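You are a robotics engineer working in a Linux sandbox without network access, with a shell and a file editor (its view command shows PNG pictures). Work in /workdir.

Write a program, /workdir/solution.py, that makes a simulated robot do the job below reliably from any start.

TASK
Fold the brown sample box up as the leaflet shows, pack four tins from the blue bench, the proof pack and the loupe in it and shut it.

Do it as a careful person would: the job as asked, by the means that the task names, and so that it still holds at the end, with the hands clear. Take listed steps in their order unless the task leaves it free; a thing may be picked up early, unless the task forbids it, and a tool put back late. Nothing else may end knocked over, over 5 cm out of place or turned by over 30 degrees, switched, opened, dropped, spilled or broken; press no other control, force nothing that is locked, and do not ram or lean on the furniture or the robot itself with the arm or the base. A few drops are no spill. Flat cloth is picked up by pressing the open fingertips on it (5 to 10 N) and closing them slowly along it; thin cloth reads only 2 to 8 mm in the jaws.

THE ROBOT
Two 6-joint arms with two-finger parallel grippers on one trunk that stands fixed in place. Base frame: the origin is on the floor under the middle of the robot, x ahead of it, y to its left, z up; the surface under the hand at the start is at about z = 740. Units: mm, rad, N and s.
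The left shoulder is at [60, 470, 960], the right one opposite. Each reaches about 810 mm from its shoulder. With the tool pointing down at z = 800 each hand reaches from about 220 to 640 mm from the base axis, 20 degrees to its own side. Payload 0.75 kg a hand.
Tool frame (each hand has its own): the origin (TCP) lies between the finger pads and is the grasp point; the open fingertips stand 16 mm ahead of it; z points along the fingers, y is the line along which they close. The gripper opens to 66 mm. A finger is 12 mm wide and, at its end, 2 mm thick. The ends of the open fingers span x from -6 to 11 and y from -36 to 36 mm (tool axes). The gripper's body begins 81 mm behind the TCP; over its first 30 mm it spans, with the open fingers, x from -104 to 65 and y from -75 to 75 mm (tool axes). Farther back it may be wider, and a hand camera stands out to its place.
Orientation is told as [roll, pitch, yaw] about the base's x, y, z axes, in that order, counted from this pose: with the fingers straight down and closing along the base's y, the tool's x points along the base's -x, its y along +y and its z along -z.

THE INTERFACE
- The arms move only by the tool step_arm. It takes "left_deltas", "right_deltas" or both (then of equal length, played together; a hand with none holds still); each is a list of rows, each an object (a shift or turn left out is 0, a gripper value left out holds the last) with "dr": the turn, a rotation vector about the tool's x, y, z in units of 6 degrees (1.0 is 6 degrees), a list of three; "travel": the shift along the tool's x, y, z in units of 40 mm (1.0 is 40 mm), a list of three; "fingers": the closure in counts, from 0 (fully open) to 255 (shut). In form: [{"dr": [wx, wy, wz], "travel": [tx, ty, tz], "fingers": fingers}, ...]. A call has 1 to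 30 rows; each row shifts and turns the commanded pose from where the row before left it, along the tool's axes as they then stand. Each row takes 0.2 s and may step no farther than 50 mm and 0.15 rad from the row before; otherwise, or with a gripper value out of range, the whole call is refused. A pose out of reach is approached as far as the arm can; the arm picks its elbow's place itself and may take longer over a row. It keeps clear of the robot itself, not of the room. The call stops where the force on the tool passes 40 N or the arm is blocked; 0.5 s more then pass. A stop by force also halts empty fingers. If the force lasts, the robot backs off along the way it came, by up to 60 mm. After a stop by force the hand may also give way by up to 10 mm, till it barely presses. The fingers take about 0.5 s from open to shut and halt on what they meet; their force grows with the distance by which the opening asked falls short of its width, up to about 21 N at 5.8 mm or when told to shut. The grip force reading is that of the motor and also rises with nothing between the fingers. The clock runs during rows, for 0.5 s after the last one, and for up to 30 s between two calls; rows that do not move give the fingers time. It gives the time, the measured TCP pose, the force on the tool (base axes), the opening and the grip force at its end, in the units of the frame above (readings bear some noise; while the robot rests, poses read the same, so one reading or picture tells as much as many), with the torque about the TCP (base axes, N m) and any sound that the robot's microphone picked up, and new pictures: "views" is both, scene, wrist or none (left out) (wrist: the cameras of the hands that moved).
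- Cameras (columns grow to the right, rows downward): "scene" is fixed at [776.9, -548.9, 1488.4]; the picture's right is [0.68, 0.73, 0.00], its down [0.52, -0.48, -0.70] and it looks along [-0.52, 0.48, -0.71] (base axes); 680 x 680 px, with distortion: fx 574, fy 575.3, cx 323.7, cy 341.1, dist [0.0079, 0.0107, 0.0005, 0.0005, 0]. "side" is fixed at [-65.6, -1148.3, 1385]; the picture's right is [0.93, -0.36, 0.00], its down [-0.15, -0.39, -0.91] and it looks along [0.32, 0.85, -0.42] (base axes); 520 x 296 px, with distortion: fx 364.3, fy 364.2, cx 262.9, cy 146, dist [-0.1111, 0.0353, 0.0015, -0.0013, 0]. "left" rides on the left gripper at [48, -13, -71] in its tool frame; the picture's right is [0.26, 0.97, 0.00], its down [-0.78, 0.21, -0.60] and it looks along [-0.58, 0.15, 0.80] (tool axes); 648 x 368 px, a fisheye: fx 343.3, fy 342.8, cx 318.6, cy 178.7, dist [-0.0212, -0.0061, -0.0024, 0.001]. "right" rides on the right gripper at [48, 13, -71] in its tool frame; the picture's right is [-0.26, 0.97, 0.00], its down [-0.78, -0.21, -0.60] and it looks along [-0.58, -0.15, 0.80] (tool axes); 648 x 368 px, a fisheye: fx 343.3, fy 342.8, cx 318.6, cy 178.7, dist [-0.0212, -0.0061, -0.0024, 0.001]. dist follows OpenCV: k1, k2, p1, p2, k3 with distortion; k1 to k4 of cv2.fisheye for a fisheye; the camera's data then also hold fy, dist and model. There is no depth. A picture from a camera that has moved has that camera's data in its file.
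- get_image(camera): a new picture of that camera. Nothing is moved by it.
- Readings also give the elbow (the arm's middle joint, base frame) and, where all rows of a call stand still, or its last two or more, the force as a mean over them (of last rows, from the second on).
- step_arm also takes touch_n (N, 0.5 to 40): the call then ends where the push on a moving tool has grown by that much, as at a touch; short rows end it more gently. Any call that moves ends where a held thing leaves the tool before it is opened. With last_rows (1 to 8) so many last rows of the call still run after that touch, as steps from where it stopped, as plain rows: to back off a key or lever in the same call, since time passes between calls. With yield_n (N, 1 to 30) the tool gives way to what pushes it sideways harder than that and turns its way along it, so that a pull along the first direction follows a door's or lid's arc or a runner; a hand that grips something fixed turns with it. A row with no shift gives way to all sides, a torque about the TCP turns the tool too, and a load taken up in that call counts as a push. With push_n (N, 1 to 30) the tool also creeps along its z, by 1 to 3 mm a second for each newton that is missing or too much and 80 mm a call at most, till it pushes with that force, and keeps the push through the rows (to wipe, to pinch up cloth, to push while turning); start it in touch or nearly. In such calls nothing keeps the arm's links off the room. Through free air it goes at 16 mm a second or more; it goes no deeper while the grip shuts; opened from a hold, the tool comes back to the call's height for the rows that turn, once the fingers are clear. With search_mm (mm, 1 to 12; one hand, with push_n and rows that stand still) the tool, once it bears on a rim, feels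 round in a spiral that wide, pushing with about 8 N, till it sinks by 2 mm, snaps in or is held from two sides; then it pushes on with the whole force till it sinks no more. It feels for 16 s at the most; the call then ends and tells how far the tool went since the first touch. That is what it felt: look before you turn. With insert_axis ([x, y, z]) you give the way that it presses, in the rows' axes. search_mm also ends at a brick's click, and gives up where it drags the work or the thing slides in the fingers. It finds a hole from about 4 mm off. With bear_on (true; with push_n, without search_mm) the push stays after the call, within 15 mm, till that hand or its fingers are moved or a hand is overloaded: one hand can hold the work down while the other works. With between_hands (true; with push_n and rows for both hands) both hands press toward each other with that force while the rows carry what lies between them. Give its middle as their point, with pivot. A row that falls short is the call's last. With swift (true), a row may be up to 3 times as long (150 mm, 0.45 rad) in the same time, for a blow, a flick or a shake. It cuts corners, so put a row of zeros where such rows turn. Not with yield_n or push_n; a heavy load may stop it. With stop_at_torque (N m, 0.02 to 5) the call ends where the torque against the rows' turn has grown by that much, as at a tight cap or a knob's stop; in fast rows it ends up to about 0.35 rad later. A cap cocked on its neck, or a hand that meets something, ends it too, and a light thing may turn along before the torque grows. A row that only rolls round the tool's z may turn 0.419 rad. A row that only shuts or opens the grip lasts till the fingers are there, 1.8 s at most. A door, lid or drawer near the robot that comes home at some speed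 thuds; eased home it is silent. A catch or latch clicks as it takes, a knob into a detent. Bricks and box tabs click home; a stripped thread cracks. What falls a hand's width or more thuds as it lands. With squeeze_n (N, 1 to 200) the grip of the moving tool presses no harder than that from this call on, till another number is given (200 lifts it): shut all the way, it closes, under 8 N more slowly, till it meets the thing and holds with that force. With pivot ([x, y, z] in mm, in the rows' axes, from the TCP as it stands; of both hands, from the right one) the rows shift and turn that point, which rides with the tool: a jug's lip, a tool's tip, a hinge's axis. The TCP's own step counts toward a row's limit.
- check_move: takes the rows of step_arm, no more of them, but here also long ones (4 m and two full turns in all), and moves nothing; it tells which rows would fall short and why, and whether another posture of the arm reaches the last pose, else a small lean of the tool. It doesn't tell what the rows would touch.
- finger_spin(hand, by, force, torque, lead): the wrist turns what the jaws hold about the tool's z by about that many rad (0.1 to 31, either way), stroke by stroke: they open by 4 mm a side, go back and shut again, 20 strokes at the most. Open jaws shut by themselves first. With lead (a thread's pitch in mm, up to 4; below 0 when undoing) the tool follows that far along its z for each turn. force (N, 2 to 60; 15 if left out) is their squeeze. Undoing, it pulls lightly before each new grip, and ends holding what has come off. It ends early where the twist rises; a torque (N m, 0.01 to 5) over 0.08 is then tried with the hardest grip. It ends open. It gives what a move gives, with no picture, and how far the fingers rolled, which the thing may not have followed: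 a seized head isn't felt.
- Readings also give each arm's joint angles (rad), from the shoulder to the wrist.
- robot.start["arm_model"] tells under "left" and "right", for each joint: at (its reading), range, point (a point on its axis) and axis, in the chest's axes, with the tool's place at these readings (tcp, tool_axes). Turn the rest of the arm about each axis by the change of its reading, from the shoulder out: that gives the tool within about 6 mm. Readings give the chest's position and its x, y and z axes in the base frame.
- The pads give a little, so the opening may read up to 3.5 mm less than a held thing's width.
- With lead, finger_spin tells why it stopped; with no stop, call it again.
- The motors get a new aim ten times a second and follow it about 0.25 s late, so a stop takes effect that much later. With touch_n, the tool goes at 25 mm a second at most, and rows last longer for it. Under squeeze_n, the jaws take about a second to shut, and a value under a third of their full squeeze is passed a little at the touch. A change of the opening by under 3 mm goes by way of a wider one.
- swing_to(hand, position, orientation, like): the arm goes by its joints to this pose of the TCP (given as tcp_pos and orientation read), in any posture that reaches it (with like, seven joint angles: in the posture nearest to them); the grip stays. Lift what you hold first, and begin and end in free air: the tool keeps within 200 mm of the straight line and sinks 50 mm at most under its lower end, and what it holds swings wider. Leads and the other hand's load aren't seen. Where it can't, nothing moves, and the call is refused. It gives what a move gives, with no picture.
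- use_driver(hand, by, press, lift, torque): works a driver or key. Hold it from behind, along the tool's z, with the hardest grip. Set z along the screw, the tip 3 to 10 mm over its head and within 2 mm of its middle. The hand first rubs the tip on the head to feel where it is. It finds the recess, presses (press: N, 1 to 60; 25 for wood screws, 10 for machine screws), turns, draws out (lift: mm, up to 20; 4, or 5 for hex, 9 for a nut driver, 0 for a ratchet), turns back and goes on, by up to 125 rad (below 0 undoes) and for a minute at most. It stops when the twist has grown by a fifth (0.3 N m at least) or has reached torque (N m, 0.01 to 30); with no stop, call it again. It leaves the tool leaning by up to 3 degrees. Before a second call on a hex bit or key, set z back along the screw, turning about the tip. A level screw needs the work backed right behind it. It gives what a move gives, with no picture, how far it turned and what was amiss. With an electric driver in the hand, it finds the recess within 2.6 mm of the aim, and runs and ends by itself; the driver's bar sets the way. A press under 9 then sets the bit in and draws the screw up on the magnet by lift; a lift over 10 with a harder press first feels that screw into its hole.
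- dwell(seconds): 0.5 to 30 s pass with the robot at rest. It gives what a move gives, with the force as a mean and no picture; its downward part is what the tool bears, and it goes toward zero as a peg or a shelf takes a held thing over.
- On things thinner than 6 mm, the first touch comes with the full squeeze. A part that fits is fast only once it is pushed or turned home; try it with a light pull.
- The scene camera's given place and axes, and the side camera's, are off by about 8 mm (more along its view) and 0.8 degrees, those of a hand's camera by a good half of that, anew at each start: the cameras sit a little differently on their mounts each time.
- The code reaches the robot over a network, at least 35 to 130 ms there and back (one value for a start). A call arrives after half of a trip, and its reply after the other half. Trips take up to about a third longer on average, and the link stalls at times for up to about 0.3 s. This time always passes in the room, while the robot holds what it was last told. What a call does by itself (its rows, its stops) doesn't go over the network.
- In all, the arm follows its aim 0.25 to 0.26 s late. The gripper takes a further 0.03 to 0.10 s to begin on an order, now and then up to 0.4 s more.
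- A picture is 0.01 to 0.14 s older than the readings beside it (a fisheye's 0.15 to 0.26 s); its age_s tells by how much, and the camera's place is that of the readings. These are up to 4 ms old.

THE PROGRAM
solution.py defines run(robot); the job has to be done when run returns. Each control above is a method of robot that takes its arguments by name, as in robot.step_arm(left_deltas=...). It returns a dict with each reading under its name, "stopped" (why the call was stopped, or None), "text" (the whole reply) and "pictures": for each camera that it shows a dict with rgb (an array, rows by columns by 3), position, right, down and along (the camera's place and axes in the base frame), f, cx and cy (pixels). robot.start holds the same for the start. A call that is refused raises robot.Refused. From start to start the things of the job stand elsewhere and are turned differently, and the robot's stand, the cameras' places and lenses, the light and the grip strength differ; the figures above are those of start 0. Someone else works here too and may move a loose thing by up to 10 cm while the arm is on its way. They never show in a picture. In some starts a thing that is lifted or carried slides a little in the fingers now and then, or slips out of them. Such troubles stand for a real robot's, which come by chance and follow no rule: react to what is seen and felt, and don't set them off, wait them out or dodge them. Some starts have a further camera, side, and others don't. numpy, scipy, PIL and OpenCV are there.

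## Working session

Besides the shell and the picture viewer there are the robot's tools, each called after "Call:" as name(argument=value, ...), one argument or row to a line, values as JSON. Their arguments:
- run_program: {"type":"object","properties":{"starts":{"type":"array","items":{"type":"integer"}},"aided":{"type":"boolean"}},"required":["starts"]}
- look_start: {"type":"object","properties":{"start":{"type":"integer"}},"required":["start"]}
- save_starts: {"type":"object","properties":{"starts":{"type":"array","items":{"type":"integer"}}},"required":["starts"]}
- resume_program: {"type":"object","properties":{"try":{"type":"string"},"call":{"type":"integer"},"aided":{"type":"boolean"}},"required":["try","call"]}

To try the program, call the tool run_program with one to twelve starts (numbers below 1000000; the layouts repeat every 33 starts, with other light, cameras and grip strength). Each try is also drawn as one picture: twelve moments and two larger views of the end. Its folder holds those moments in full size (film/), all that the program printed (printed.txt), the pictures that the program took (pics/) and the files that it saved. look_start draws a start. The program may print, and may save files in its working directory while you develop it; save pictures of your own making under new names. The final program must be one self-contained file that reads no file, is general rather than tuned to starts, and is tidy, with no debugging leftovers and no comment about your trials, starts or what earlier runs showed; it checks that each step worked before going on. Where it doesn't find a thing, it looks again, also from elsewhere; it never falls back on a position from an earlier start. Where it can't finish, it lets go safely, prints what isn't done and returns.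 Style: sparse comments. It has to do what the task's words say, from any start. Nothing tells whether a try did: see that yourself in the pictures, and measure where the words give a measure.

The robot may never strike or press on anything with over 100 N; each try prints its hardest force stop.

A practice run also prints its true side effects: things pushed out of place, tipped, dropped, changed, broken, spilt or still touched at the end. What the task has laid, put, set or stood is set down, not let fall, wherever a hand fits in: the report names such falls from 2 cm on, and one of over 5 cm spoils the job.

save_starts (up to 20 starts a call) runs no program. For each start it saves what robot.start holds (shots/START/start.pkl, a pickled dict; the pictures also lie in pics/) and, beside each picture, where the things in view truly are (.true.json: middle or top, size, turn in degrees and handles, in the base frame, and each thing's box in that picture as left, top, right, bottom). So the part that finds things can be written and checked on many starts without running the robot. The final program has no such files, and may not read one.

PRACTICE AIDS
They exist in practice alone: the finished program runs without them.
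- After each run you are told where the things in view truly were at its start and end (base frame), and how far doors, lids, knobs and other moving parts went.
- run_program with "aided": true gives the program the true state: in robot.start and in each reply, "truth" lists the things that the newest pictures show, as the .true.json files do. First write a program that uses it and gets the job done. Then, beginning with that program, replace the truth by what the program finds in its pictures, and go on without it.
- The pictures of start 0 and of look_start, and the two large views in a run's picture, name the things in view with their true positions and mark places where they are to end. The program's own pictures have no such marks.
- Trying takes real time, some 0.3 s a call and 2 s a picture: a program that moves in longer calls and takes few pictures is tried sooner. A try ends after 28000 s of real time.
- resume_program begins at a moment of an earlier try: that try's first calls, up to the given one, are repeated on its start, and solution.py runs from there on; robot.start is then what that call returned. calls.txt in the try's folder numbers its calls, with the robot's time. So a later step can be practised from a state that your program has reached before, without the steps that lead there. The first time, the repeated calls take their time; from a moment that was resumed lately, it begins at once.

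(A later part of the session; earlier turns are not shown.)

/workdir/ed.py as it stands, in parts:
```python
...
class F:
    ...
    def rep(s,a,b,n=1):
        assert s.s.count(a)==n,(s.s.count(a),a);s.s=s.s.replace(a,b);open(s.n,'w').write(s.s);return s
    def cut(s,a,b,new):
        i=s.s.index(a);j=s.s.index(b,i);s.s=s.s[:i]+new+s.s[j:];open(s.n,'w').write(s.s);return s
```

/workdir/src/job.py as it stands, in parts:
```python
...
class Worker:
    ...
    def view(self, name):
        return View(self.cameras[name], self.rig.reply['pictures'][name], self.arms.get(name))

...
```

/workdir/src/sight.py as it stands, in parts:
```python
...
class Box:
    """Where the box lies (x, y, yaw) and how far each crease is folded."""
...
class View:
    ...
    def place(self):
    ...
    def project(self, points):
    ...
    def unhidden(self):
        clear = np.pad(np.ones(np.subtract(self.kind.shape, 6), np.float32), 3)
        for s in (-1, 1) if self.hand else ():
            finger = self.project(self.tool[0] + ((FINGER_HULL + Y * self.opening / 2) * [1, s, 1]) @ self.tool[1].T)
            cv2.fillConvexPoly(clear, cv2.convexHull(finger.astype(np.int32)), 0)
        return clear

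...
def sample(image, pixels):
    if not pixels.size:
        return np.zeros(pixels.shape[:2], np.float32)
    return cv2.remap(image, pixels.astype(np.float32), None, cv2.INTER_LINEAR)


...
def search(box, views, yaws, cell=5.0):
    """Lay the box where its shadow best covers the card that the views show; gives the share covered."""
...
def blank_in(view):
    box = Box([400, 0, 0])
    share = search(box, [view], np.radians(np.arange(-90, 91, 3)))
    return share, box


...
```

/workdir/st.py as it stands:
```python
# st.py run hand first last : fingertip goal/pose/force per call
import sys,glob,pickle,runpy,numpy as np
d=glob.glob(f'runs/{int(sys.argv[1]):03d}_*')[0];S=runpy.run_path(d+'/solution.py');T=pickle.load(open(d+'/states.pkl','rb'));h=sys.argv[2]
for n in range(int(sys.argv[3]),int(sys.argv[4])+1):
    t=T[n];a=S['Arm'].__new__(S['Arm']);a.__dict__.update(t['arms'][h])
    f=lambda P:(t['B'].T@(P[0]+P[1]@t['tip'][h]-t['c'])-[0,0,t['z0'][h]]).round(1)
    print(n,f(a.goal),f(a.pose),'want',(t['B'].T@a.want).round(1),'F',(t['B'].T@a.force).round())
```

```bash
cd /workdir && cat src/arms.py src/dev.py exp/s2.py exp/st.py
```

```text
STIFFNESS = np.array([43.0, 230, 230, 78, 45, 10])
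SAG = np.array([0, 2.0, 2.5, 6, 10, 0]) / 1000
LAG = np.array([2.4, 3.4, 6.2, 3.7, 2.7, 2.5]) / 1000
LAG_BY_LOAD = np.array([0, 1.35, 0, 0, 0, 0]) / 1000
TIP = np.array([2.5, 0.0, 16.0])
OPEN = 66.0


class Trouble(Exception):
    pass


def require(condition, complaint):
    if not condition:
        raise Trouble(complaint)


def pointing(ahead, tilt=0.0, out=Y, lean=0.0):
    """Fingers down, the camera facing 'ahead' and the fingers tilted that way, the hand leaning over to 'out'."""
    ahead = unit(ahead)
    return (rot(np.cross(Z, unit(out)) * np.radians(lean)) @ rot(np.cross(ahead, Z) * np.radians(tilt))
            @ np.c_[-ahead, np.cross(Z, ahead), -Z])


def axes_of(fingers, jaws):
    fingers = unit(fingers)
    jaws = unit(jaws - fingers * (jaws @ fingers))
    return np.c_[np.cross(jaws, fingers), jaws, fingers]


def blend(a, b, t):
    return a[0] + (b[0] - a[0]) * t, a[1] @ rot(rotvec(a[1].T @ b[1]) * t)


def strides(a, b, step, turn):
    return max(np.linalg.norm(b[0] - a[0]) / step, np.linalg.norm(rotvec(a[1].T @ b[1])) / turn)


def line(a, b, step=25.0, turn=0.11):
    count = int(strides(a, b, step, turn)) + 1
    return [blend(a, b, (i + 1) / count) for i in range(count)]


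def reachable(hand, pose):
    q = inverse(hand, *pose)
    return q is not None and (q > Q_LOW + [0, 0, 0.26, 0.6, 2.1, 0.1]).all() and (q < Q_HIGH - 0.1).all()


class Arm:
    """One arm: 'aim' is what its motors were told, 'goal' the true pose that is meant, 'want' the push to exert."""

    def __init__(self, name, reply):
        self.name = name
        self.joints = Unknown([0.02, 0.008, 0.008, 0.025, 0.03, 0.03])
        self.read(reply)
        self.asked = self.opening
        self.halted()
        self.rest()

    def halted(self):
        q = inverse(self.name, *self.seen, near=self.q)
        q = self.q if q is None else q
        self.aim = chain(self.name, q - SAG * gravity(self.name, q))[:2]
        self.push, self.stale = np.zeros(3), True

    def read(self, reply):
        self.seen = (np.array(reply[self.name + '_tcp_pos']),
                     Rot.from_euler('xyz', reply[self.name + '_orientation']).as_matrix() @ DOWN)
        self.q = np.delete(reply[self.name + '_joint angles'], 2)
        self.opening = reply[self.name + '_opening']

    def rest(self):
        self.goal, self.q_goal = self.pose, self.q + self.joints.value
        self.lead, self.trim, self.push, self.want = np.zeros(6), np.zeros(3), np.zeros(3), np.zeros(3)

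    @property
    def pose(self):
        p, R = chain(self.name, self.q + self.joints.value + FLEX * gravity(self.name, self.q))[:2]
        return p + self.seen[0] - chain(self.name, self.q)[0], R

    def angles(self, pose, near=None):
        q = inverse(self.name, pose[0] + self.trim, pose[1], near)
        require(q is not None and (q > Q_LOW).all() and (q < Q_HIGH).all(), f'the {self.name} arm cannot reach there')
        return q

    def row(self, pose, opening=None):
        """The row that brings the soft joints to this pose, in spite of sag and friction."""
        change = self.want - self.push
        self.push = self.push + change * min(1, 3 / (np.linalg.norm(change) + 1e-9))
        q = self.angles(pose, self.q_goal)
        load = gravity(self.name, q)
        self.lead = np.clip(self.lead + (q - self.q_goal) / 0.002, -1, 1)
        points, axes = chain(self.name, q)[2:]
        torque = np.cross(axes, pose[0] + pose[1] @ TIP - points) @ self.push / 1000
        told = (q - self.joints.value - (SAG + FLEX) * load + torque / STIFFNESS
                + self.lead * (LAG + LAG_BY_LOAD * np.abs(load)))
        aim = chain(self.name, np.clip(told, Q_LOW, Q_HIGH))[:2]
        p, R = blend(self.aim, aim, 1 / max(1, strides(self.aim, aim, 49, 0.148)))
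        row = {'travel': (self.aim[1].T @ (p - self.aim[0]) / 40).tolist(),
               'dr': (rotvec(self.aim[1].T @ R) / np.radians(6)).tolist()}
        if opening is not None and abs(opening - self.asked) > 3.2:
            self.asked = opening
            row['fingers'] = float(np.clip(255 * (1 - opening / OPEN), 0, 255))
        self.aim, self.goal, self.q_goal, self.stale = (p, R), pose, q, False
        return row


class Rig:
    def __init__(self, robot):
        self.robot = robot
        self.arms = {hand: Arm(hand, robot.start) for hand in HANDS}
        self.reply, self.heard = robot.start, ''

    def take(self, reply):
        self.reply = reply
        self.heard += str(reply.get('heard') or '')
        for arm in self.arms.values():
            arm.read(reply)

    def wait(self, seconds):
        if seconds:
            self.take(self.robot.dwell(seconds=seconds))

    def send(self, paths, openings, **call):
        before = [dict(vars(arm)) for arm in self.arms.values()]
        try:
            for hand, arm in self.arms.items():
                if hand in paths:
                    call[hand + '_deltas'] = [arm.row(*each) for each in zip(paths[hand], openings)]
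                elif arm.stale or not np.allclose(arm.push, arm.want):
                    call[hand + '_deltas'] = [arm.row(arm.goal) for _ in openings]
            self.take(self.robot.step_arm(**call))
        except (Trouble, self.robot.Refused) as refusal:
            for arm, state in zip(self.arms.values(), before):
                vars(arm).update(state)
            raise Trouble(str(refusal))
        stop = self.reply['stopped'] or ' '.join(key for key in self.reply if 'out of reach' in key)
        if stop:
            for arm in self.arms.values():
                arm.halted()
        return stop

    def follow(self, paths, opening=None, hold=0, carrying=False, **options):
        """Play one pose a row for each hand named."""
        count = max(len(path) for path in paths.values()) + hold
        paths = {hand: path + [path[-1] if path else self.arms[hand].goal] * count for hand, path in paths.items()}
        openings = opening + opening[-1:] * hold if isinstance(opening, list) else [opening] * count
        first = 0
        while first < count:
            last = min(count, first + 30)
            stop = self.send({hand: path[first:last] for hand, path in paths.items()}, openings[first:last],
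                             **(options if last == count else {}))
            require(not stop or 'left the tool' in stop and not carrying, stop)
            for hand in HANDS if stop else ():
                self.anchor(hand)
            played = re.search(r'row (\d+)', stop)
            first = min(first + int(played[1]), count - 1) if played else last

    def move(self, hand, *poses, step=25.0, **options):
        path = [self.arms[hand].goal]
        for pose in poses:
            path += line(path[-1], pose, step)
        self.follow({hand: path[1:]}, **options)

    def together(self, *pairs, step=6.0, **options):
        paths = {hand: [self.arms[hand].goal] for hand in HANDS}
        for pair in pairs:
            legs = [(paths[hand][-1], pose) for hand, pose in zip(HANDS, pair)]
            count = max(len(line(*leg, step)) for leg in legs)
            for hand, leg in zip(HANDS, legs):
                paths[hand] += [blend(*leg, (i + 1) / count) for i in range(count)]
        self.follow({hand: path[1:] for hand, path in paths.items()}, **options)

    def fly(self, poses, **options):
        """Go through free air, all joints turning evenly."""
        paths = {}
        for hand, pose in poses.items():
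            arm = self.arms[hand]
            arm.trim = np.zeros(3)
            ends = arm.q_goal, arm.angles(pose)
            rough = [chain(hand, q)[:2] for q in np.linspace(*ends, 9)]
            count = int(8 * max(strides(a, b, 32, 0.135) for a, b in zip(rough, rough[1:]))) + 2
            paths[hand] = [chain(hand, q)[:2] for q in np.linspace(*ends, count)[1:]]
        self.follow(paths, **options)

    def anchor(self, hand):
        """Tell the robot the aim outright, since a row that fell short leaves it unknown."""
        p, R = self.arms[hand].aim
        try:
            self.take(self.robot.swing_to(hand=hand, position=p.tolist(),
                                          orientation=Rot.from_matrix(R @ DOWN).as_euler('xyz').tolist()))
        except self.robot.Refused:
            self.arms[hand].halted()

    def settle(self, hand):
        arm = self.arms[hand]
        for _ in range(3):
            miss = arm.goal[0] - arm.pose[0]
            if np.linalg.norm(miss) < 1.2:
                return
            arm.trim = np.clip(arm.trim + 0.8 * miss, -8, 8)
            self.move(hand, hold=1)

    def press(self, **forces):
        for hand, force in forces.items():
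            self.arms[hand].want = np.zeros(3) + force
        change = max(np.linalg.norm(arm.want - arm.push) for arm in self.arms.values())
        if change > 0.01:
            self.follow({hand: [] for hand in forces}, hold=1 + int(change / 3))


import pickle,base64,zlib,traceback,sys,time
np.set_printoptions(suppress=True,linewidth=200)
DIG=[0];LOG=[];CALL=[0];SPY=[None]
def log(*a): LOG.append(' '.join(map(str,a)))
def f1(v): return '('+','.join('%.1f'%x for x in v)+')'
def f0(v): return '('+','.join('%.0f'%x for x in v)+')'
TN={'back wall':'back','lid':'lid','lid flap':'flap','inner wall':'inner','front wall':'front','wall top':'top','left lid wing':'nw','right lid wing':'fw','left side':'ns','right side':'fs','left back ear':'nbe','right back ear':'fbe','left front ear':'nfe','right front ear':'ffe'}
def short(n): return n if ' ' not in n else ''.join(w[0] for w in n.split())
def truthline(reply):
    T=reply.get('truth') or []
    o=' '.join(sorted({'%s=%.*f'%(TN.get(t['name'][17:],t['name']),DIG[0],t['now']) for t in T if abs(t.get('now',0))>1.9}))
    b=['box %d %d %d y%d t%d'%(*t['centre'],t['yaw'],t['tilt']) for t in T if t['name']=='brown sample box'][:1]
    return ' '.join(b+[o])
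def run(robot):
    mock=type(robot).__name__=='Mock'
    g=Folder(robot);states={};first=0
    if STATE:
        class U(pickle.Unpickler):
            def persistent_load(s,n): return globals()[n]
        first,CALL[0],d=U(__import__('io').BytesIO(zlib.decompress(base64.b64decode(STATE)))).load();vars(g).update(d);g.rig.arms=g.arms;g.fixtures=Room(g.bench,None,[])
        for a in g.arms.values(): a.read(robot.start)
    take=g.rig.take
    def take2(reply):
        take(reply);CALL[0]+=1
        fr=[f for f in traceback.extract_stack() if hasattr(Folder,f.name) and f.name not in('insist','__init__')]
        s='%d %.0fs %s'%(CALL[0],reply['time_s'],'>'.join('%s:%d'%(f.name,f.lineno-getattr(Folder,f.name).__code__.co_firstlineno) for f in fr[-2:]))
        for h,a in g.arms.items():
            key=(tuple(a.goal[0].round(1)),a.asked,tuple(a.want))
            if g.box and getattr(a,'last',None)!=key:
                c,B=g.box.frame;t=lambda P:B.T@(P[0]+P[1]@TIP-c)
                s+=' %s%s e%s F%s w%.1f'%(h[0].upper(),f0(t(a.goal)),f1(t(a.pose)-t(a.goal)),f0(reply[h+'_ft_force']),a.opening)
            elif np.linalg.norm(reply[h+'_ft_force'])>30: s+=' %s!F%s'%(h[0].upper(),f0(reply[h+'_ft_force']))
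            a.last=key
        if reply.get('heard'): s+=' HEARD '+str(reply['heard'])
        if reply['stopped']: s+=' STOP '+reply['stopped'][:70]
        for k in reply:
            if 'out of reach' in k: s+=' SHORT '+k+str(reply[k])[:200]
        if SPY[0] and reply.get('pictures'): s+=' | '+truthline(reply)
        log(s)
    g.rig.take=take2
    send=g.rig.send
    g.rig.send=lambda p,o,**k:send(p,o,**({'views':SPY[0]} if SPY[0] and not mock else {})|k)
    loc=g.locate
    def locate(*a,**k):
        V=loc(*a,**k)
        log('  LOC',f1(g.box.place.value*[1,1,57.3]),' '.join(sorted('%s=%.0f'%(short(n),g.box[n]) for n in NAMES if abs(g.box[n])>1.9)),'mis %.3f'%misfit(g.box,V),[len(v.misses) for v in V])
        log('  TRU',truthline(g.rig.reply))
        REC.append((CALL[0],a,k,dump(g.box),{n:({q:w for q,w in p.items() if q!='rgb'}) for n,p in g.rig.reply['pictures'].items()},{q:w for q,w in g.rig.reply.items() if q not in('pictures','text')}))
        return V
    def dump(o):
        class P(pickle.Pickler):
            def persistent_id(s,x): return x.__name__ if isinstance(x,type) and x.__name__ in('Box','Unknown','Arm','Camera','Bench','Thing','Room') else None
        b=__import__('io').BytesIO();P(b,2).dump(o);return zlib.compress(b.getvalue())
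    REC=[]
    if mock: robot.attach(g,globals())
    else: g.locate=locate
    steps=list(g.steps())
    try:
        for i,st in list(enumerate(steps))[first:LAST]:
            states[i]=mock or (CALL[0],dump((i,CALL[0],{k:v for k,v in vars(g).items() if k not in('rig','fixtures') and not callable(v)})))
            log('STEP',i,st[0],'call',CALL[0]);SPY[0]='scene' if i in SPIED else None
            def step():
                try: st[1]()
                except Trouble as e: log('  TROUBLE',e);raise
            ok=g.insist(st[0],step,st[2])
            if i<2 or st[2] is None:
                log('  THINGS',' '.join(t.kind[0]+f0(t.xy)+'%.2f'%t.score for t in g.things),'PACKED',' '.join(t.kind[0]+f0(t.xy)+'%.2f'%t.score for t in g.packed))
            if i==0 and ok: log('  CAL',*[f1(np.degrees(a.joints.value)) for a in g.arms.values()],'edge',g.bench.edge,'box',f1(g.box.place.value*[1,1,57.3]),truthline(g.rig.reply))
            if not ok: print('FAILED',i,st[0]);break
        else: print('END OK %.0f s'%g.rig.reply['time_s'])
    except Exception as e:
        print('EXC',repr(e)[:200]);log(traceback.format_exc())
        if mock: raise
    if not mock:
        open('log.txt','w').write('\n'.join(LOG)+'\n');pickle.dump(states,open('states.pkl','wb'));pickle.dump(REC,open('rec.pkl','wb'))
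exec(open('exp/st.py').read())
def first_views(run):
    P=[]
    for n,h,p in pics(run,1,40):
        P.append((h,p))
        if len(P)>20 and sum(h=='scene' for h,_ in P)>=2 and sum(h!='scene' for h,_ in P)>=24: break
    cams={h:Camera(Unknown([.02,.008,.008,.025,.03,.03])) for h in HANDS}|{'scene':Camera()}
    return [View(cams[h],p,fake_arm(h,p) if h in HANDS else None) for h,p in P],cams
def show(v,box):
    im=v.picture['rgb'][...,::-1].copy();k=np.dstack([(v.kind*100+128).astype(np.uint8)]*3)
    for q in v.project(box.shape()[0]): cv2.circle(im,tuple(q.astype(int)),1,(0,255,0))
    for q in v.edges[3]: cv2.circle(k,tuple(q.astype(int)),1,(0,0,255))
    return [cv2.resize(i,(648,368)) for i in (im,k)]
import pickle,zlib,io,sys
sys.path.insert(0,'/workdir')
src=''.join(open(f'/workdir/src/{f}.py').read() for f in('kin','arms','sight','things','bench','job'))
exec(compile(src,'prog','exec'))
class U(pickle.Unpickler):
    def persistent_load(s,n): return globals()[n]
def undump(b): return U(io.BytesIO(zlib.decompress(b))).load()
def state(run,step): return undump(pickle.load(open(f'/workdir/runs/{run}/states.pkl','rb'))[step][1])[2]
def draw(bench,box,things):
    im=np.zeros(MAP.shape[:2]+(3,),np.uint8);im[bench.inland>0]=(200,120,60);h=bench.height
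    im[h>0]=np.c_[0*h[h>0],0*h[h>0]+40,np.clip(90+h[h>0]*1.5,0,255)];im[card_height(box)>0]=(90,150,190)
    for t in things: im[t.covers(MAP)]=255
    return np.ascontiguousarray(im.transpose(1,0,2)[::-1,::-1])
import glob,json,os,types
from PIL import Image
from mont import mont
np.set_printoptions(suppress=True,linewidth=190)
def fake_arm(h,p,opening=66):
    s=-SIGN[h];M=Rot.from_matrix(np.c_[[.2588*s,.9659,0],[-.777,.208*s,-.595],[-.575,.154*s,.804]]).as_matrix()
    R=Rot.from_matrix(np.c_[p['right'],p['down'],p['along']]).as_matrix()@M.T;t=np.array(p['position'])-R@[48,-13*s,-71]
    return types.SimpleNamespace(name=h,q=inverse(h,t,R),seen=(t,R),opening=opening)
def pics(run,lo=1,hi=9999):
    for f in sorted(glob.glob(f'/workdir/runs/{run}/pics/*.png')):
        n,h=os.path.basename(f)[:-4].split('_')
        if lo<=int(n)<=hi and h!='side':
            p=json.load(open(f[:-4]+'.json'));p['rgb']=np.array(Image.open(f).convert('RGB'));yield int(n),h,p
def survey_views(run):
    cache=f'/workdir/runs/{run}/survey.pkl';P=[]
    for n,h,p in pics(run):
        P.append((h,p))
        if run[:3]!='046' and h=='scene' and len(P)>5: break
    if os.path.exists(f'/workdir/runs/{run}/states.pkl'):
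        d=state(run,1);cams,box,things=d['cameras'],d['box'],d['things']
    elif os.path.exists(cache): cams,box,things=pickle.load(open(cache,'rb'))
    else:
        cams={h:Camera(Unknown([.02,.008,.008,.025,.03,.03])) for h in HANDS}|{'scene':Camera()}
        V=[View(cams[h],p,fake_arm(h,p) if h in HANDS else None) for h,p in P];box=calibrate(V)
        things=find_things(V,WHOLE_BENCH)[:6];pickle.dump((cams,box,things),open(cache,'wb'))
    return [View(cams[h],p,fake_arm(h,p) if h in HANDS else None) for h,p in P],box,things
```

```bash
cd /workdir && cat src/kin.py src/things.py src/bench.py; ls runs; cat mk.py
```

```text
import copy
import itertools
import re
from functools import partial

import cv2
import numpy as np
from scipy import ndimage, sparse
from scipy.sparse.csgraph import dijkstra
from scipy.spatial.transform import Rotation as Rot

HANDS = ('left', 'right')
SIGN = {'left': -1.0, 'right': 1.0}
DOWN = np.diag([-1.0, 1.0, -1.0])
X, Y, Z = np.eye(3)
UPPER, BEND, FORE, PALM = 305.9, 0.1965, 300.0, 199.8
Q_LOW = np.array([-3.05, -1.81, 0.33, -3.05, -1.83, -3.05])
Q_HIGH = np.array([3.05, 1.22, 3.10, 3.05, 2.19, 3.05])
FLEX = np.array([0, 0.3, 2, 7, 9, 5]) / 1000


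def unit(v):
    v = np.asarray(v, float)
    return v / (np.linalg.norm(v, axis=-1, keepdims=True) + 1e-12)


def rot(vec):
    return cv2.Rodrigues(np.asarray(vec, float))[0]


def rotvec(m):
    return Rot.from_matrix(m).as_rotvec()


def wrap(a):
    return (a + np.pi) % (2 * np.pi) - np.pi


def shoulder(hand):
    return np.array([60.0, -470.0 * SIGN[hand], 960.0])


def chain(hand, q):
    """TCP position and axes, and each joint's point and axis."""
    s = SIGN[hand]
    o = shoulder(hand)
    a = rot(Z * s * q[0])
    elbow = o + a @ rot(Y * (q[1] + BEND)) @ Z * UPPER
    b = a @ rot(Y * (q[1] + q[2]))
    wrist = elbow + b @ Z * FORE
    c = b @ rot(Z * s * q[3])
    d = c @ rot(Y * q[4])
    points = np.array([o, o, elbow, wrist, wrist, wrist])
    axes = np.array([Z * s, a @ Y, a @ Y, b @ Z * s, c @ Y, d @ Z * s])
    return wrist + d @ Z * PALM, d @ rot(Z * s * q[5]), points, axes


def inverse(hand, p, R, near=None):
    """Joint angles for a TCP pose, or None where it is out of reach."""
    s = SIGN[hand]
    w = p - R[:, 2] * PALM - shoulder(hand)
    r, dist = np.hypot(w[0], w[1]), np.linalg.norm(w)
    c = (dist ** 2 - UPPER ** 2 - FORE ** 2) / (2 * UPPER * FORE)
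    if abs(c) >= 1:
        return None
    turn, knee = np.arctan2(w[1], w[0]), np.arccos(c)
    lean = np.arctan2(r, w[2]) - np.arctan2(FORE * np.sin(knee), UPPER + FORE * c)
    m = (rot(Z * turn) @ rot(Y * (lean + knee))).T @ R
    roll, spin = np.arctan2(m[1, 2], m[0, 2]), np.arctan2(m[2, 1], -m[2, 0])
    q = np.array([s * turn, lean - BEND, knee + BEND, s * roll, np.arccos(np.clip(m[2, 2], -1, 1)), s * spin])
    if near is not None:
        flipped = np.r_[q[:3], wrap(q[3] + np.pi), -q[4], wrap(q[5] + np.pi)]
        if np.abs(flipped - near).sum() < np.abs(q - near).sum():
            return flipped
    return q


def gravity(hand, q):
    """Rough torque of the arm's own weight about each joint, N m."""
    p, R, points, axes = chain(hand, q)
    o, elbow, wrist = points[0], points[2], points[3]
    masses = ((1, 0.8, o + 0.68 * (elbow - o)), (2, 0.75, elbow + 0.63 * (wrist - elbow)),
              (5, 0.95, p + R @ [-8.0, 0.0, -110.0]))
    torque = np.zeros(6)
    for joint, kg, at in masses:
        torque[:joint + 1] += np.sum(np.cross(at - points, -Z * kg * 0.00981) * axes, 1)[:joint + 1]
    return torque


class Unknown:
    def __init__(self, spread, value=0.0):
        self.spread = np.array(spread, float)
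        self.value = np.zeros(len(spread)) + value
        self.expected = self.value.copy()


def solve(terms):
    """One Gauss-Newton step over terms of (what is missing, {unknown: slopes})."""
    unknowns = list({u: None for _, slopes in terms for u in slopes})
    ends = np.cumsum([0] + [len(u.value) for u in unknowns])
    where = {u: np.arange(a, b) for u, a, b in zip(unknowns, ends, ends[1:])}
    weight = np.concatenate([u.spread for u in unknowns]) ** -2
    normal, pull = np.diag(weight), weight * np.concatenate([u.expected - u.value for u in unknowns])
    for missing, slopes in terms:
        index, J = np.concatenate([where[u] for u in slopes]), np.hstack(list(slopes.values()))
        normal[np.ix_(index, index)] += J.T @ J
        pull[index] += J.T @ missing
    covariance = np.linalg.inv(normal)
    for u in unknowns:
        u.value += covariance[where[u]] @ pull
        u.doubt = np.sqrt(np.diag(covariance)[where[u]])


THING_HEIGHT = 19.0
WIDTH = {'tin': 43.0, 'loupe': 40.0, 'proof pack': 40.0}
RADIUS = {'tin': 21.5, 'loupe': 20.0, 'proof pack': 34.0}
WANTED = {'tin': 4, 'loupe': 1, 'proof pack': 1}


class Thing:
    def __init__(self, kind, xy, yaw=0.0, score=1.0):
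        self.kind, self.xy, self.yaw, self.score = kind, np.array(xy, float), yaw, score

    def covers(self, plane, margin=0.0):
        along, across = np.moveaxis(np.abs((plane[..., :2] - self.xy) @ rot(Z * self.yaw)[:2, :2]), -1, 0)
        if self.kind == 'proof pack':
            return (along < 27.5 + margin) & (across < 20 + margin)
        return np.hypot(along, across) < RADIUS[self.kind] + margin


def coverage(view, plane):
    """Where a view shows each spot of a level plane, and how well."""
    pixels, distance = view.project(plane), np.linalg.norm(plane - view.eye, axis=-1)
    seen = cv2.erode(sample(view.unhidden(), pixels), np.ones((5, 5))) > 0.99
    return pixels, seen * ((view.eye[2] - BENCH) / distance) ** 4 * (300 / distance) ** 2


def overlay(views, plane):
    """The views laid on a level plane: mean colour and edge directions (angle doubled)."""
    colour, edges, total = 0, 0, 1e-9
    for view in views:
        pixels, weight = coverage(view, plane)
        rgb = sample(cv2.GaussianBlur(view.balanced, (0, 0), 140 / (view.eye[2] - BENCH)), pixels)
        weight = weight * (1.02 - cv2.blur(np.float32(sample(view.rgb, pixels).min(-1) > 235), (25, 25))) ** 2
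        log = np.log(cv2.GaussianBlur(rgb, (0, 0), 0.6) + 25)
        slope = (cv2.Sobel(log, -1, 1, 0) + 1j * cv2.Sobel(log, -1, 0, 1)) / 8
        edges = edges + weight * np.sum(slope ** 2, -1) / (np.sum(np.abs(slope) ** 2, -1) + 0.035 ** 2)
        colour, total = colour + weight[..., None] * rgb, total + weight
    return colour / total[..., None], edges / total


def stencil(kind, yaw, cell):
    """The edges that the top of such a thing shows, as a filter for edge directions."""
    if kind == 'proof pack':
        t = np.linspace(-1, 1, 40)
        lines = [(s * 27.5 + 19j * t, 1, 1.0) for s in (-1, 1)] + [(26 * t + s * 20j, -1, 1.3) for s in (-1, 1)]
        lines += [(s * 17.7 + 17j * t, 1, 0.5) for s in (-1, 1)]
    else:
        ring = np.exp(2j * np.pi * np.arange(120) / 120)
        lines = [(r * ring, ring ** 2, w) for r, w in zip((16, 21.3) if kind == 'tin' else (13.3, 18.6), (2, 1))]
    half, turn = int(38 / cell), np.exp(1j * yaw)
    y, x = np.mgrid[-half:half + 1, -half:half + 1]
    kernel = total = 0
    for points, direction, weight in lines:
        blots = weight * np.exp(-np.abs((x + 1j * y)[..., None] - points * turn / cell) ** 2 / 0.5)
        kernel, total = kernel + np.sum(blots * direction * turn ** 2, -1), total + blots.sum()
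    return kernel / total


def find_things(views, bounds, cell=1.5, floor=0.0):
    plane = grid(*bounds, cell, BENCH + floor + THING_HEIGHT - 0.5)
    colour, edges = overlay(views, plane)
    red, green, blue = np.moveaxis(colour / (colour.mean(-1, keepdims=True) + 10), -1, 0)
    found = []
    for kind in WANTED:
        yaws = np.radians(np.arange(0, 180, 3)) if kind == 'proof pack' else np.zeros(1)
        kernels = [stencil(kind, yaw, cell) for yaw in yaws]
        scores = np.array([cv2.filter2D(np.float32(edges.real), -1, k.real) + cv2.filter2D(np.float32(edges.imag), -1, k.imag)
                           for k in kernels])
        best = scores.max(0)
        for row, col in np.argwhere((best > 0.36) & (best == ndimage.maximum_filter(best, int(25 / cell)))):
            thing = Thing(kind, plane[row, col, :2], yaws[scores[:, row, col].argmax()], best[row, col])
            top = thing.covers(plane, -1)
            pink, grass = (np.minimum(red, blue) - green)[top], (green - np.maximum(red, blue))[top]
            if (np.percentile(grass, 75) > 0.04) == (kind == 'loupe') and (kind != 'proof pack' or np.percentile(pink, 98) > 0.02):
                found.append(thing)
    things = []
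    for thing in sorted(found, key=lambda t: -t.score):
        if all(np.linalg.norm(thing.xy - other.xy) > 35 for other in things):
            things.append(thing)
    return things


CELL, LEVEL = 2.0, 5.0
MAP = grid(100, 860, -640, 680, CELL, BENCH)
NODES = MAP[::4, ::4]
STAND_EDGE, STAND_HEIGHT = 185.0, 98.0
GRIP, GRIP_HEIGHT = np.array([2.5, 0.0, 11.0]), 11.0
OVER_WALL = 54
LIFTS = (12, 28, OVER_WALL, 85, 115, 150, 190)


def cells(points):
    col, row = np.moveaxis(np.rint((points[..., :2] - MAP[0, 0, :2]) / CELL).astype(int), -1, 0)
    return np.clip(row, 0, MAP.shape[0] - 1), np.clip(col, 0, MAP.shape[1] - 1)


def distance_to(mask):
    return np.minimum(cv2.distanceTransform(np.uint8(~mask), cv2.DIST_L2, 5), 250) * CELL


def card_height(box):
    points, height = box.shape()[0], np.zeros(MAP.shape[:2])
    for i in range(len(NAMES)):
        rim = points[RIM_PANEL == i]
        face = rim + (rim.mean(0) - rim) * np.linspace(0, 1, 70)[:, None, None]
        np.maximum.at(height, cells(face), face[..., 2] - BENCH + CARD / 2)
    return ndimage.grey_closing(height, 4)


def hand_points(opening):
    """Points on the fingers, the gripper's body and its cameras, in the tool's axes."""
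    points = [(2.5 - 0.06 * up + x * (6 + 0.32 * up), s * (opening / 2 + y * min(2 + 0.445 * up, 25)), 16 - up)
              for up in (0, 6, 12, 20, 30, 40, 52, 70) for x in (-1, 0, 1) for y in (0, 1) for s in (-1, 1)]
    points += [(x, y, z) for x in (-30, 28) for y in np.linspace(-75, 75, 7) for z in (-69, -111)]
    points += [(x, y, z) for x, z in ((40, -71), (65, -71), (65, -94), (-55, -89), (-110, -89), (-110, -134))
               for y in (-35, 0, 35)]
    return np.array(points)


def holding(xy, lift, R):
    return np.r_[xy, BENCH + GRIP_HEIGHT + lift] - R @ GRIP, R


def bulk(R, opening, thing=None):
    """Points of the hand and of the thing in it, from the middle of the thing's underside."""
    points = (hand_points(opening) - GRIP) @ R.T + Z * GRIP_HEIGHT
    if thing is None:
        return points
    ring = np.exp(2j * np.pi * np.arange(24) / 24) * RADIUS[thing.kind]
    length, jaws = unit(np.cross(Z, R[:, 1])), R[:, 1]
    rim = np.outer(np.clip(ring.real, -27.5, 27.5), length) + np.outer(np.clip(ring.imag, -21.5, 21.5), jaws)
    return np.r_[points, rim]


class Bench:
    """Where the bench top is, and how high things stand on it that are no part of the job."""

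    def __init__(self, edges):
        x, y = MAP[0, :, 0], MAP[:, 0, 1]
        across = ndimage.maximum_filter1d(-edges.real, 3, 0)
        lines = np.percentile(across[:, (x > 310) & (x < 680)], 30, 1) * (y < -200)
        end = np.flatnonzero(lines >= 0.7 * lines.max())[-1] - 1
        corner = np.convolve(across[end], np.repeat([1, -1], 15), 'same') / 30
        lines = np.percentile(ndimage.maximum_filter1d(edges.real, 3, 1)[end:], [40, 55, 70], 0).mean(0)
        self.edge = x[np.argmax((lines + corner * (lines > 0.3)) * (x > STAND_EDGE) * (x < 380))] - CELL
        self.inland = distance_to((MAP[..., 0] < self.edge) | (MAP[..., 1] < min(y[end], -200)))
        self.plain = cv2.GaussianBlur(np.abs(edges), (0, 0), 1) < 0.35
        self.height = np.zeros(self.plain.shape)

    def find_fixtures(self, box, things):
        ours = distance_to(card_height(box) > 0) < 10
        for thing in things:
            ours |= thing.covers(MAP, 22)
        patches = ndimage.label(self.plain & ~ours & (self.inland > 10))[0]
        shore = np.bincount(patches[ndimage.binary_dilation(ours, iterations=2)], minlength=patches.max() + 1)
        bare = (patches > 0) & (shore[patches] > 20)
        taken = ndimage.binary_opening(~bare & ~ours & (self.inland > 10), iterations=4)
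        taken |= np.maximum.accumulate(taken & (MAP[..., 0] > self.edge + 310), 1)
        taken = (distance_to(distance_to(taken) > 45) > 44) & ~ours
        self.height = np.where(taken, np.maximum(26, 1.75 * distance_to(~taken)), 0)
        self.height[MAP[..., 0] <= STAND_EDGE] = STAND_HEIGHT


class Room:
    """The free room at each height over the bench, between all that stands on it."""

    def __init__(self, bench, box, things):
        height = np.maximum(bench.height, card_height(box) if box else 0)
        for thing in things:
            height = np.maximum(height, thing.covers(MAP) * (THING_HEIGHT + CARD))
        self.inland = bench.inland
        self.gaps = np.array([distance_to(height > max(z, 4.5)) for z in np.arange(0, 300, LEVEL)])

    def around(self, points):
        level = np.clip((points[..., 2] - BENCH - 2) // LEVEL, 0, len(self.gaps) - 1).astype(int)
        return self.gaps[(level, *cells(points))].min(-1)

    def fits(self, points, gap, among):
        fits = np.zeros_like(among)
        fits[among] = self.around(NODES[among][:, None] + points) >= gap
        return fits

    def route(self, hand, thing, R, ends, least=0):
        """A low way, as (xy, lift), for a held thing to the nearest of the nodes marked in 'ends'."""
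        points = bulk(R, WIDTH[thing.kind], thing)
        wrists = NODES + Z * (GRIP_HEIGHT + OVER_WALL) - R @ (GRIP + Z * PALM)
        usable = np.linalg.norm(wrists - shoulder(hand), axis=-1) < 600
        lift = np.full(usable.shape, LIFTS[-1])
        for height in LIFTS[:-1]:
            lift[self.fits(points + Z * height, 12, usable & (lift > height))] = height
        lift = np.maximum(lift, least)
        toll = 1 + (ndimage.maximum_filter(lift, 3) / 30) ** 3 + 400 * (self.inland[cells(NODES)] < 24) + 1e5 * ~usable
        index, links = np.arange(toll.size).reshape(toll.shape), []
        for a, b, length in ((index[1:], index[:-1], 1), (index[:, 1:], index[:, :-1], 1),
                             (index[1:, 1:], index[:-1, :-1], 1.42), (index[1:, :-1], index[:-1, 1:], 1.42)):
            links.append((length * (toll.flat[a.ravel()] + toll.flat[b.ravel()]), a.ravel(), b.ravel()))
        cost, a, b = map(np.concatenate, zip(*links))
        nodes = NODES.reshape(-1, 3)[:, :2]
        start = (np.linalg.norm(nodes - thing.xy, axis=1) + 1e3 * ~usable.ravel()).argmin()
        total, before = dijkstra(sparse.csr_matrix((cost, (a, b)), (toll.size,) * 2), False, start, True)
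        way = [np.where(ends.ravel(), total, np.inf).argmin()]
        if not ends.any() or total[way[0]] > 1e5:
            return None
        while way[0] != start:
            way.insert(0, before[way[0]])
        places = ndimage.uniform_filter1d(nodes[way], 3, 0, mode='nearest')
        lifts = ndimage.grey_closing(ndimage.maximum_filter1d(lift.flat[way], 5), 9)
        return [(thing.xy, lifts[0]), *zip(places[2:-1:2], lifts[2:-1:2]), (nodes[way[-1]], lifts[-1])]
003_start0
004_start24
005_start24
006_start24
006_start8
007_start24
008_start24
009_start24
010_start24
011_start24
012_start24
013_start24
014_start24
015_start24
016_start24
017_start24
018_start24
019_start24
020_start24
021_start24
022_start24
023_start24
024_start24
025_start24
026_start24
027_start24
028_start24
029_start24
030_start24
031_start24
032_start24
033_start24
034_start24
035_start24
036_start24
037_start24
038_start24
039_start24
040_start24
041_start24
042_start24
043_start24
044_start24
045_start24
046_start33
046_start34
046_start35
046_start36
046_start37
046_start38
046_start39
046_start40
046_start41
046_start42
046_start43
047_start44
047_start45
047_start46
047_start49
047_start53
047_start57
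048_start44
049_start44
050_start55
050_start60
050_start71
050_start74
050_start78
050_start90
051_start60
051_start71
051_start78
051_start90
052_start78
053_start78
054_start78
055_start100
055_start101
055_start102
055_start103
055_start105
055_start106
056_start105
057_start105
058_start100
059_start105
060_start105
# mk.py final | mk.py [last=N] [tries=N] [run=047_start33 step=K]
import sys,pickle,base64
o=dict(a.split('=') for a in sys.argv[1:] if '=' in a)
s=''.join(open(f'src/{f}.py').read() for f in('kin','arms','sight','things','bench','job'))
if 'final' not in sys.argv:
    st=None
    if 'run' in o:
        call,b=pickle.load(open(f"runs/{o['run']}/states.pkl",'rb'))[int(o['step'])];st=base64.b64encode(b);print('resume at call',call)
    s+=open('src/dev.py').read()+f"STATE={st!r}\nLAST={o.get('last',99)}\nSPIED=[{o.get('spy','')}]\n"+(f"TRIES={o['tries']}\n" if 'tries' in o else '')
    if 'add' in o: s+=open(o['add']).read()
open('solution.py','w').write(s)
```

```bash
cd /workdir && python3 - <<'E'
from ed import F
f=F('sight')
f.rep("""    seen = [sample(view.kind, view.project(plane)) for view in views]
""","""    seen = [sample(view.kind * view.unhidden(), view.project(plane)) for view in views]
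""")
f.cut("def blank_in(view):","def has_moved",'''def blank_in(views):
    box = Box([400, 0, 0])
    search(box, views, np.radians(np.arange(-72, 73, 6)), 10.0)
    share = search(box, views, box.place.value[2] + np.radians(np.arange(-6, 7, 2)))
    return share, box


''')
E
cat ed.py; sed -n '/^def blank_in/,$p' src/sight.py | head -30; ls runs/055_start105/pics | head -50 | tr '\n' ' '; ls runs/046_start33/pics | head -50 | tr '\n' ' '
```

```text
import os
class F:
    def __init__(s,n): s.n=n if '.' in n else f'src/{n}.py';s.n=os.path.join('/workdir',s.n);s.s=open(s.n).read()
    def rep(s,a,b,n=1):
        assert s.s.count(a)==n,(s.s.count(a),a);s.s=s.s.replace(a,b);open(s.n,'w').write(s.s);return s
    def cut(s,a,b,new):
        i=s.s.index(a);j=s.s.index(b,i);s.s=s.s[:i]+new+s.s[j:];open(s.n,'w').write(s.s);return s
def blank_in(views):
    box = Box([400, 0, 0])
    search(box, views, np.radians(np.arange(-72, 73, 6)), 10.0)
    share = search(box, views, box.place.value[2] + np.radians(np.arange(-6, 7, 2)))
    return share, box


def has_moved(before, after):
    share, box = blank_in(before)
    match(box, [before], (20, 12, 6, 4))
    first = box.place.value.copy()
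    match(box, [after], (20, 12, 6, 4))
    shifted = (np.abs(box.place.value - first) > [3, 3, 0.02]).any()
    return share > 0.3 and (shifted or misfit(box, [after]) > misfit(box, [before]) + 0.15)


def calibrate(views):
    """Fit the flat blank, the cameras' mounts and the arms' joint errors to all views together."""
    box, done = None, []
    cameras = {view.camera: [other for other in views if other.camera is view.camera] for view in views}
    for own in cameras.values():
        own.sort(key=lambda view: -np.sum(sample(view.kind, view.project(grid(200, 650, -350, 400, 10, BENCH))) > 0))
        share, seen = blank_in(own[0])
        require(share > 0.15, 'the flat blank is not in sight')
        box = box or Box(seen.place.value)
        align(own[0], seen.place.value, box)
    for rank in itertools.zip_longest(*cameras.values()):
        for view in filter(None, rank):
            view.place()
            match(box, [view], (30, 20, 12, 6, 4) if len(done) < 14 else (16, 8, 4), done)
000_left.json 000_left.png 000_right.json 000_right.png 000_scene.json 000_scene.png 000_side.json 000_side.png 001_left.json 001_left.png 001_right.json 001_right.png 001_scene.json 001_scene.png 002_left.json 002_left.png 003_left.json 003_left.png 004_left.json 004_left.png 006_left.json 006_left.png 007_left.json 007_left.png 008_left.json 008_left.png 010_left.json 010_left.png 011_left.json 011_left.png 012_left.json 012_left.png 014_left.json 014_left.png 015_right.json 015_right.png 017_right.json 017_right.png 018_right.json 018_right.png 019_right.json 019_right.png 021_right.json 021_right.png 022_right.json 022_right.png 023_right.json 023_right.png 025_right.json 025_right.png 000_left.json 000_left.png 000_right.json 000_right.png 000_scene.json 000_scene.png 000_side.json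 000_side.png 002_left.json 002_left.png 004_left.json 004_left.png 005_left.json 005_left.png 006_left.json 006_left.png 008_left.json 008_left.png 009_left.json 009_left.png 010_left.json 010_left.png 012_left.json 012_left.png 013_left.json 013_left.png 015_left.json 015_left.png 016_left.json 016_left.png 017_left.json 017_left.png 019_right.json 019_right.png 020_right.json 020_right.png 021_right.json 021_right.png 023_right.json 023_right.png 024_right.json 024_right.png 026_right.json 026_right.png 027_right.json 027_right.png 028_right.json 028_right.png 030_right.json 030_right.png 
```

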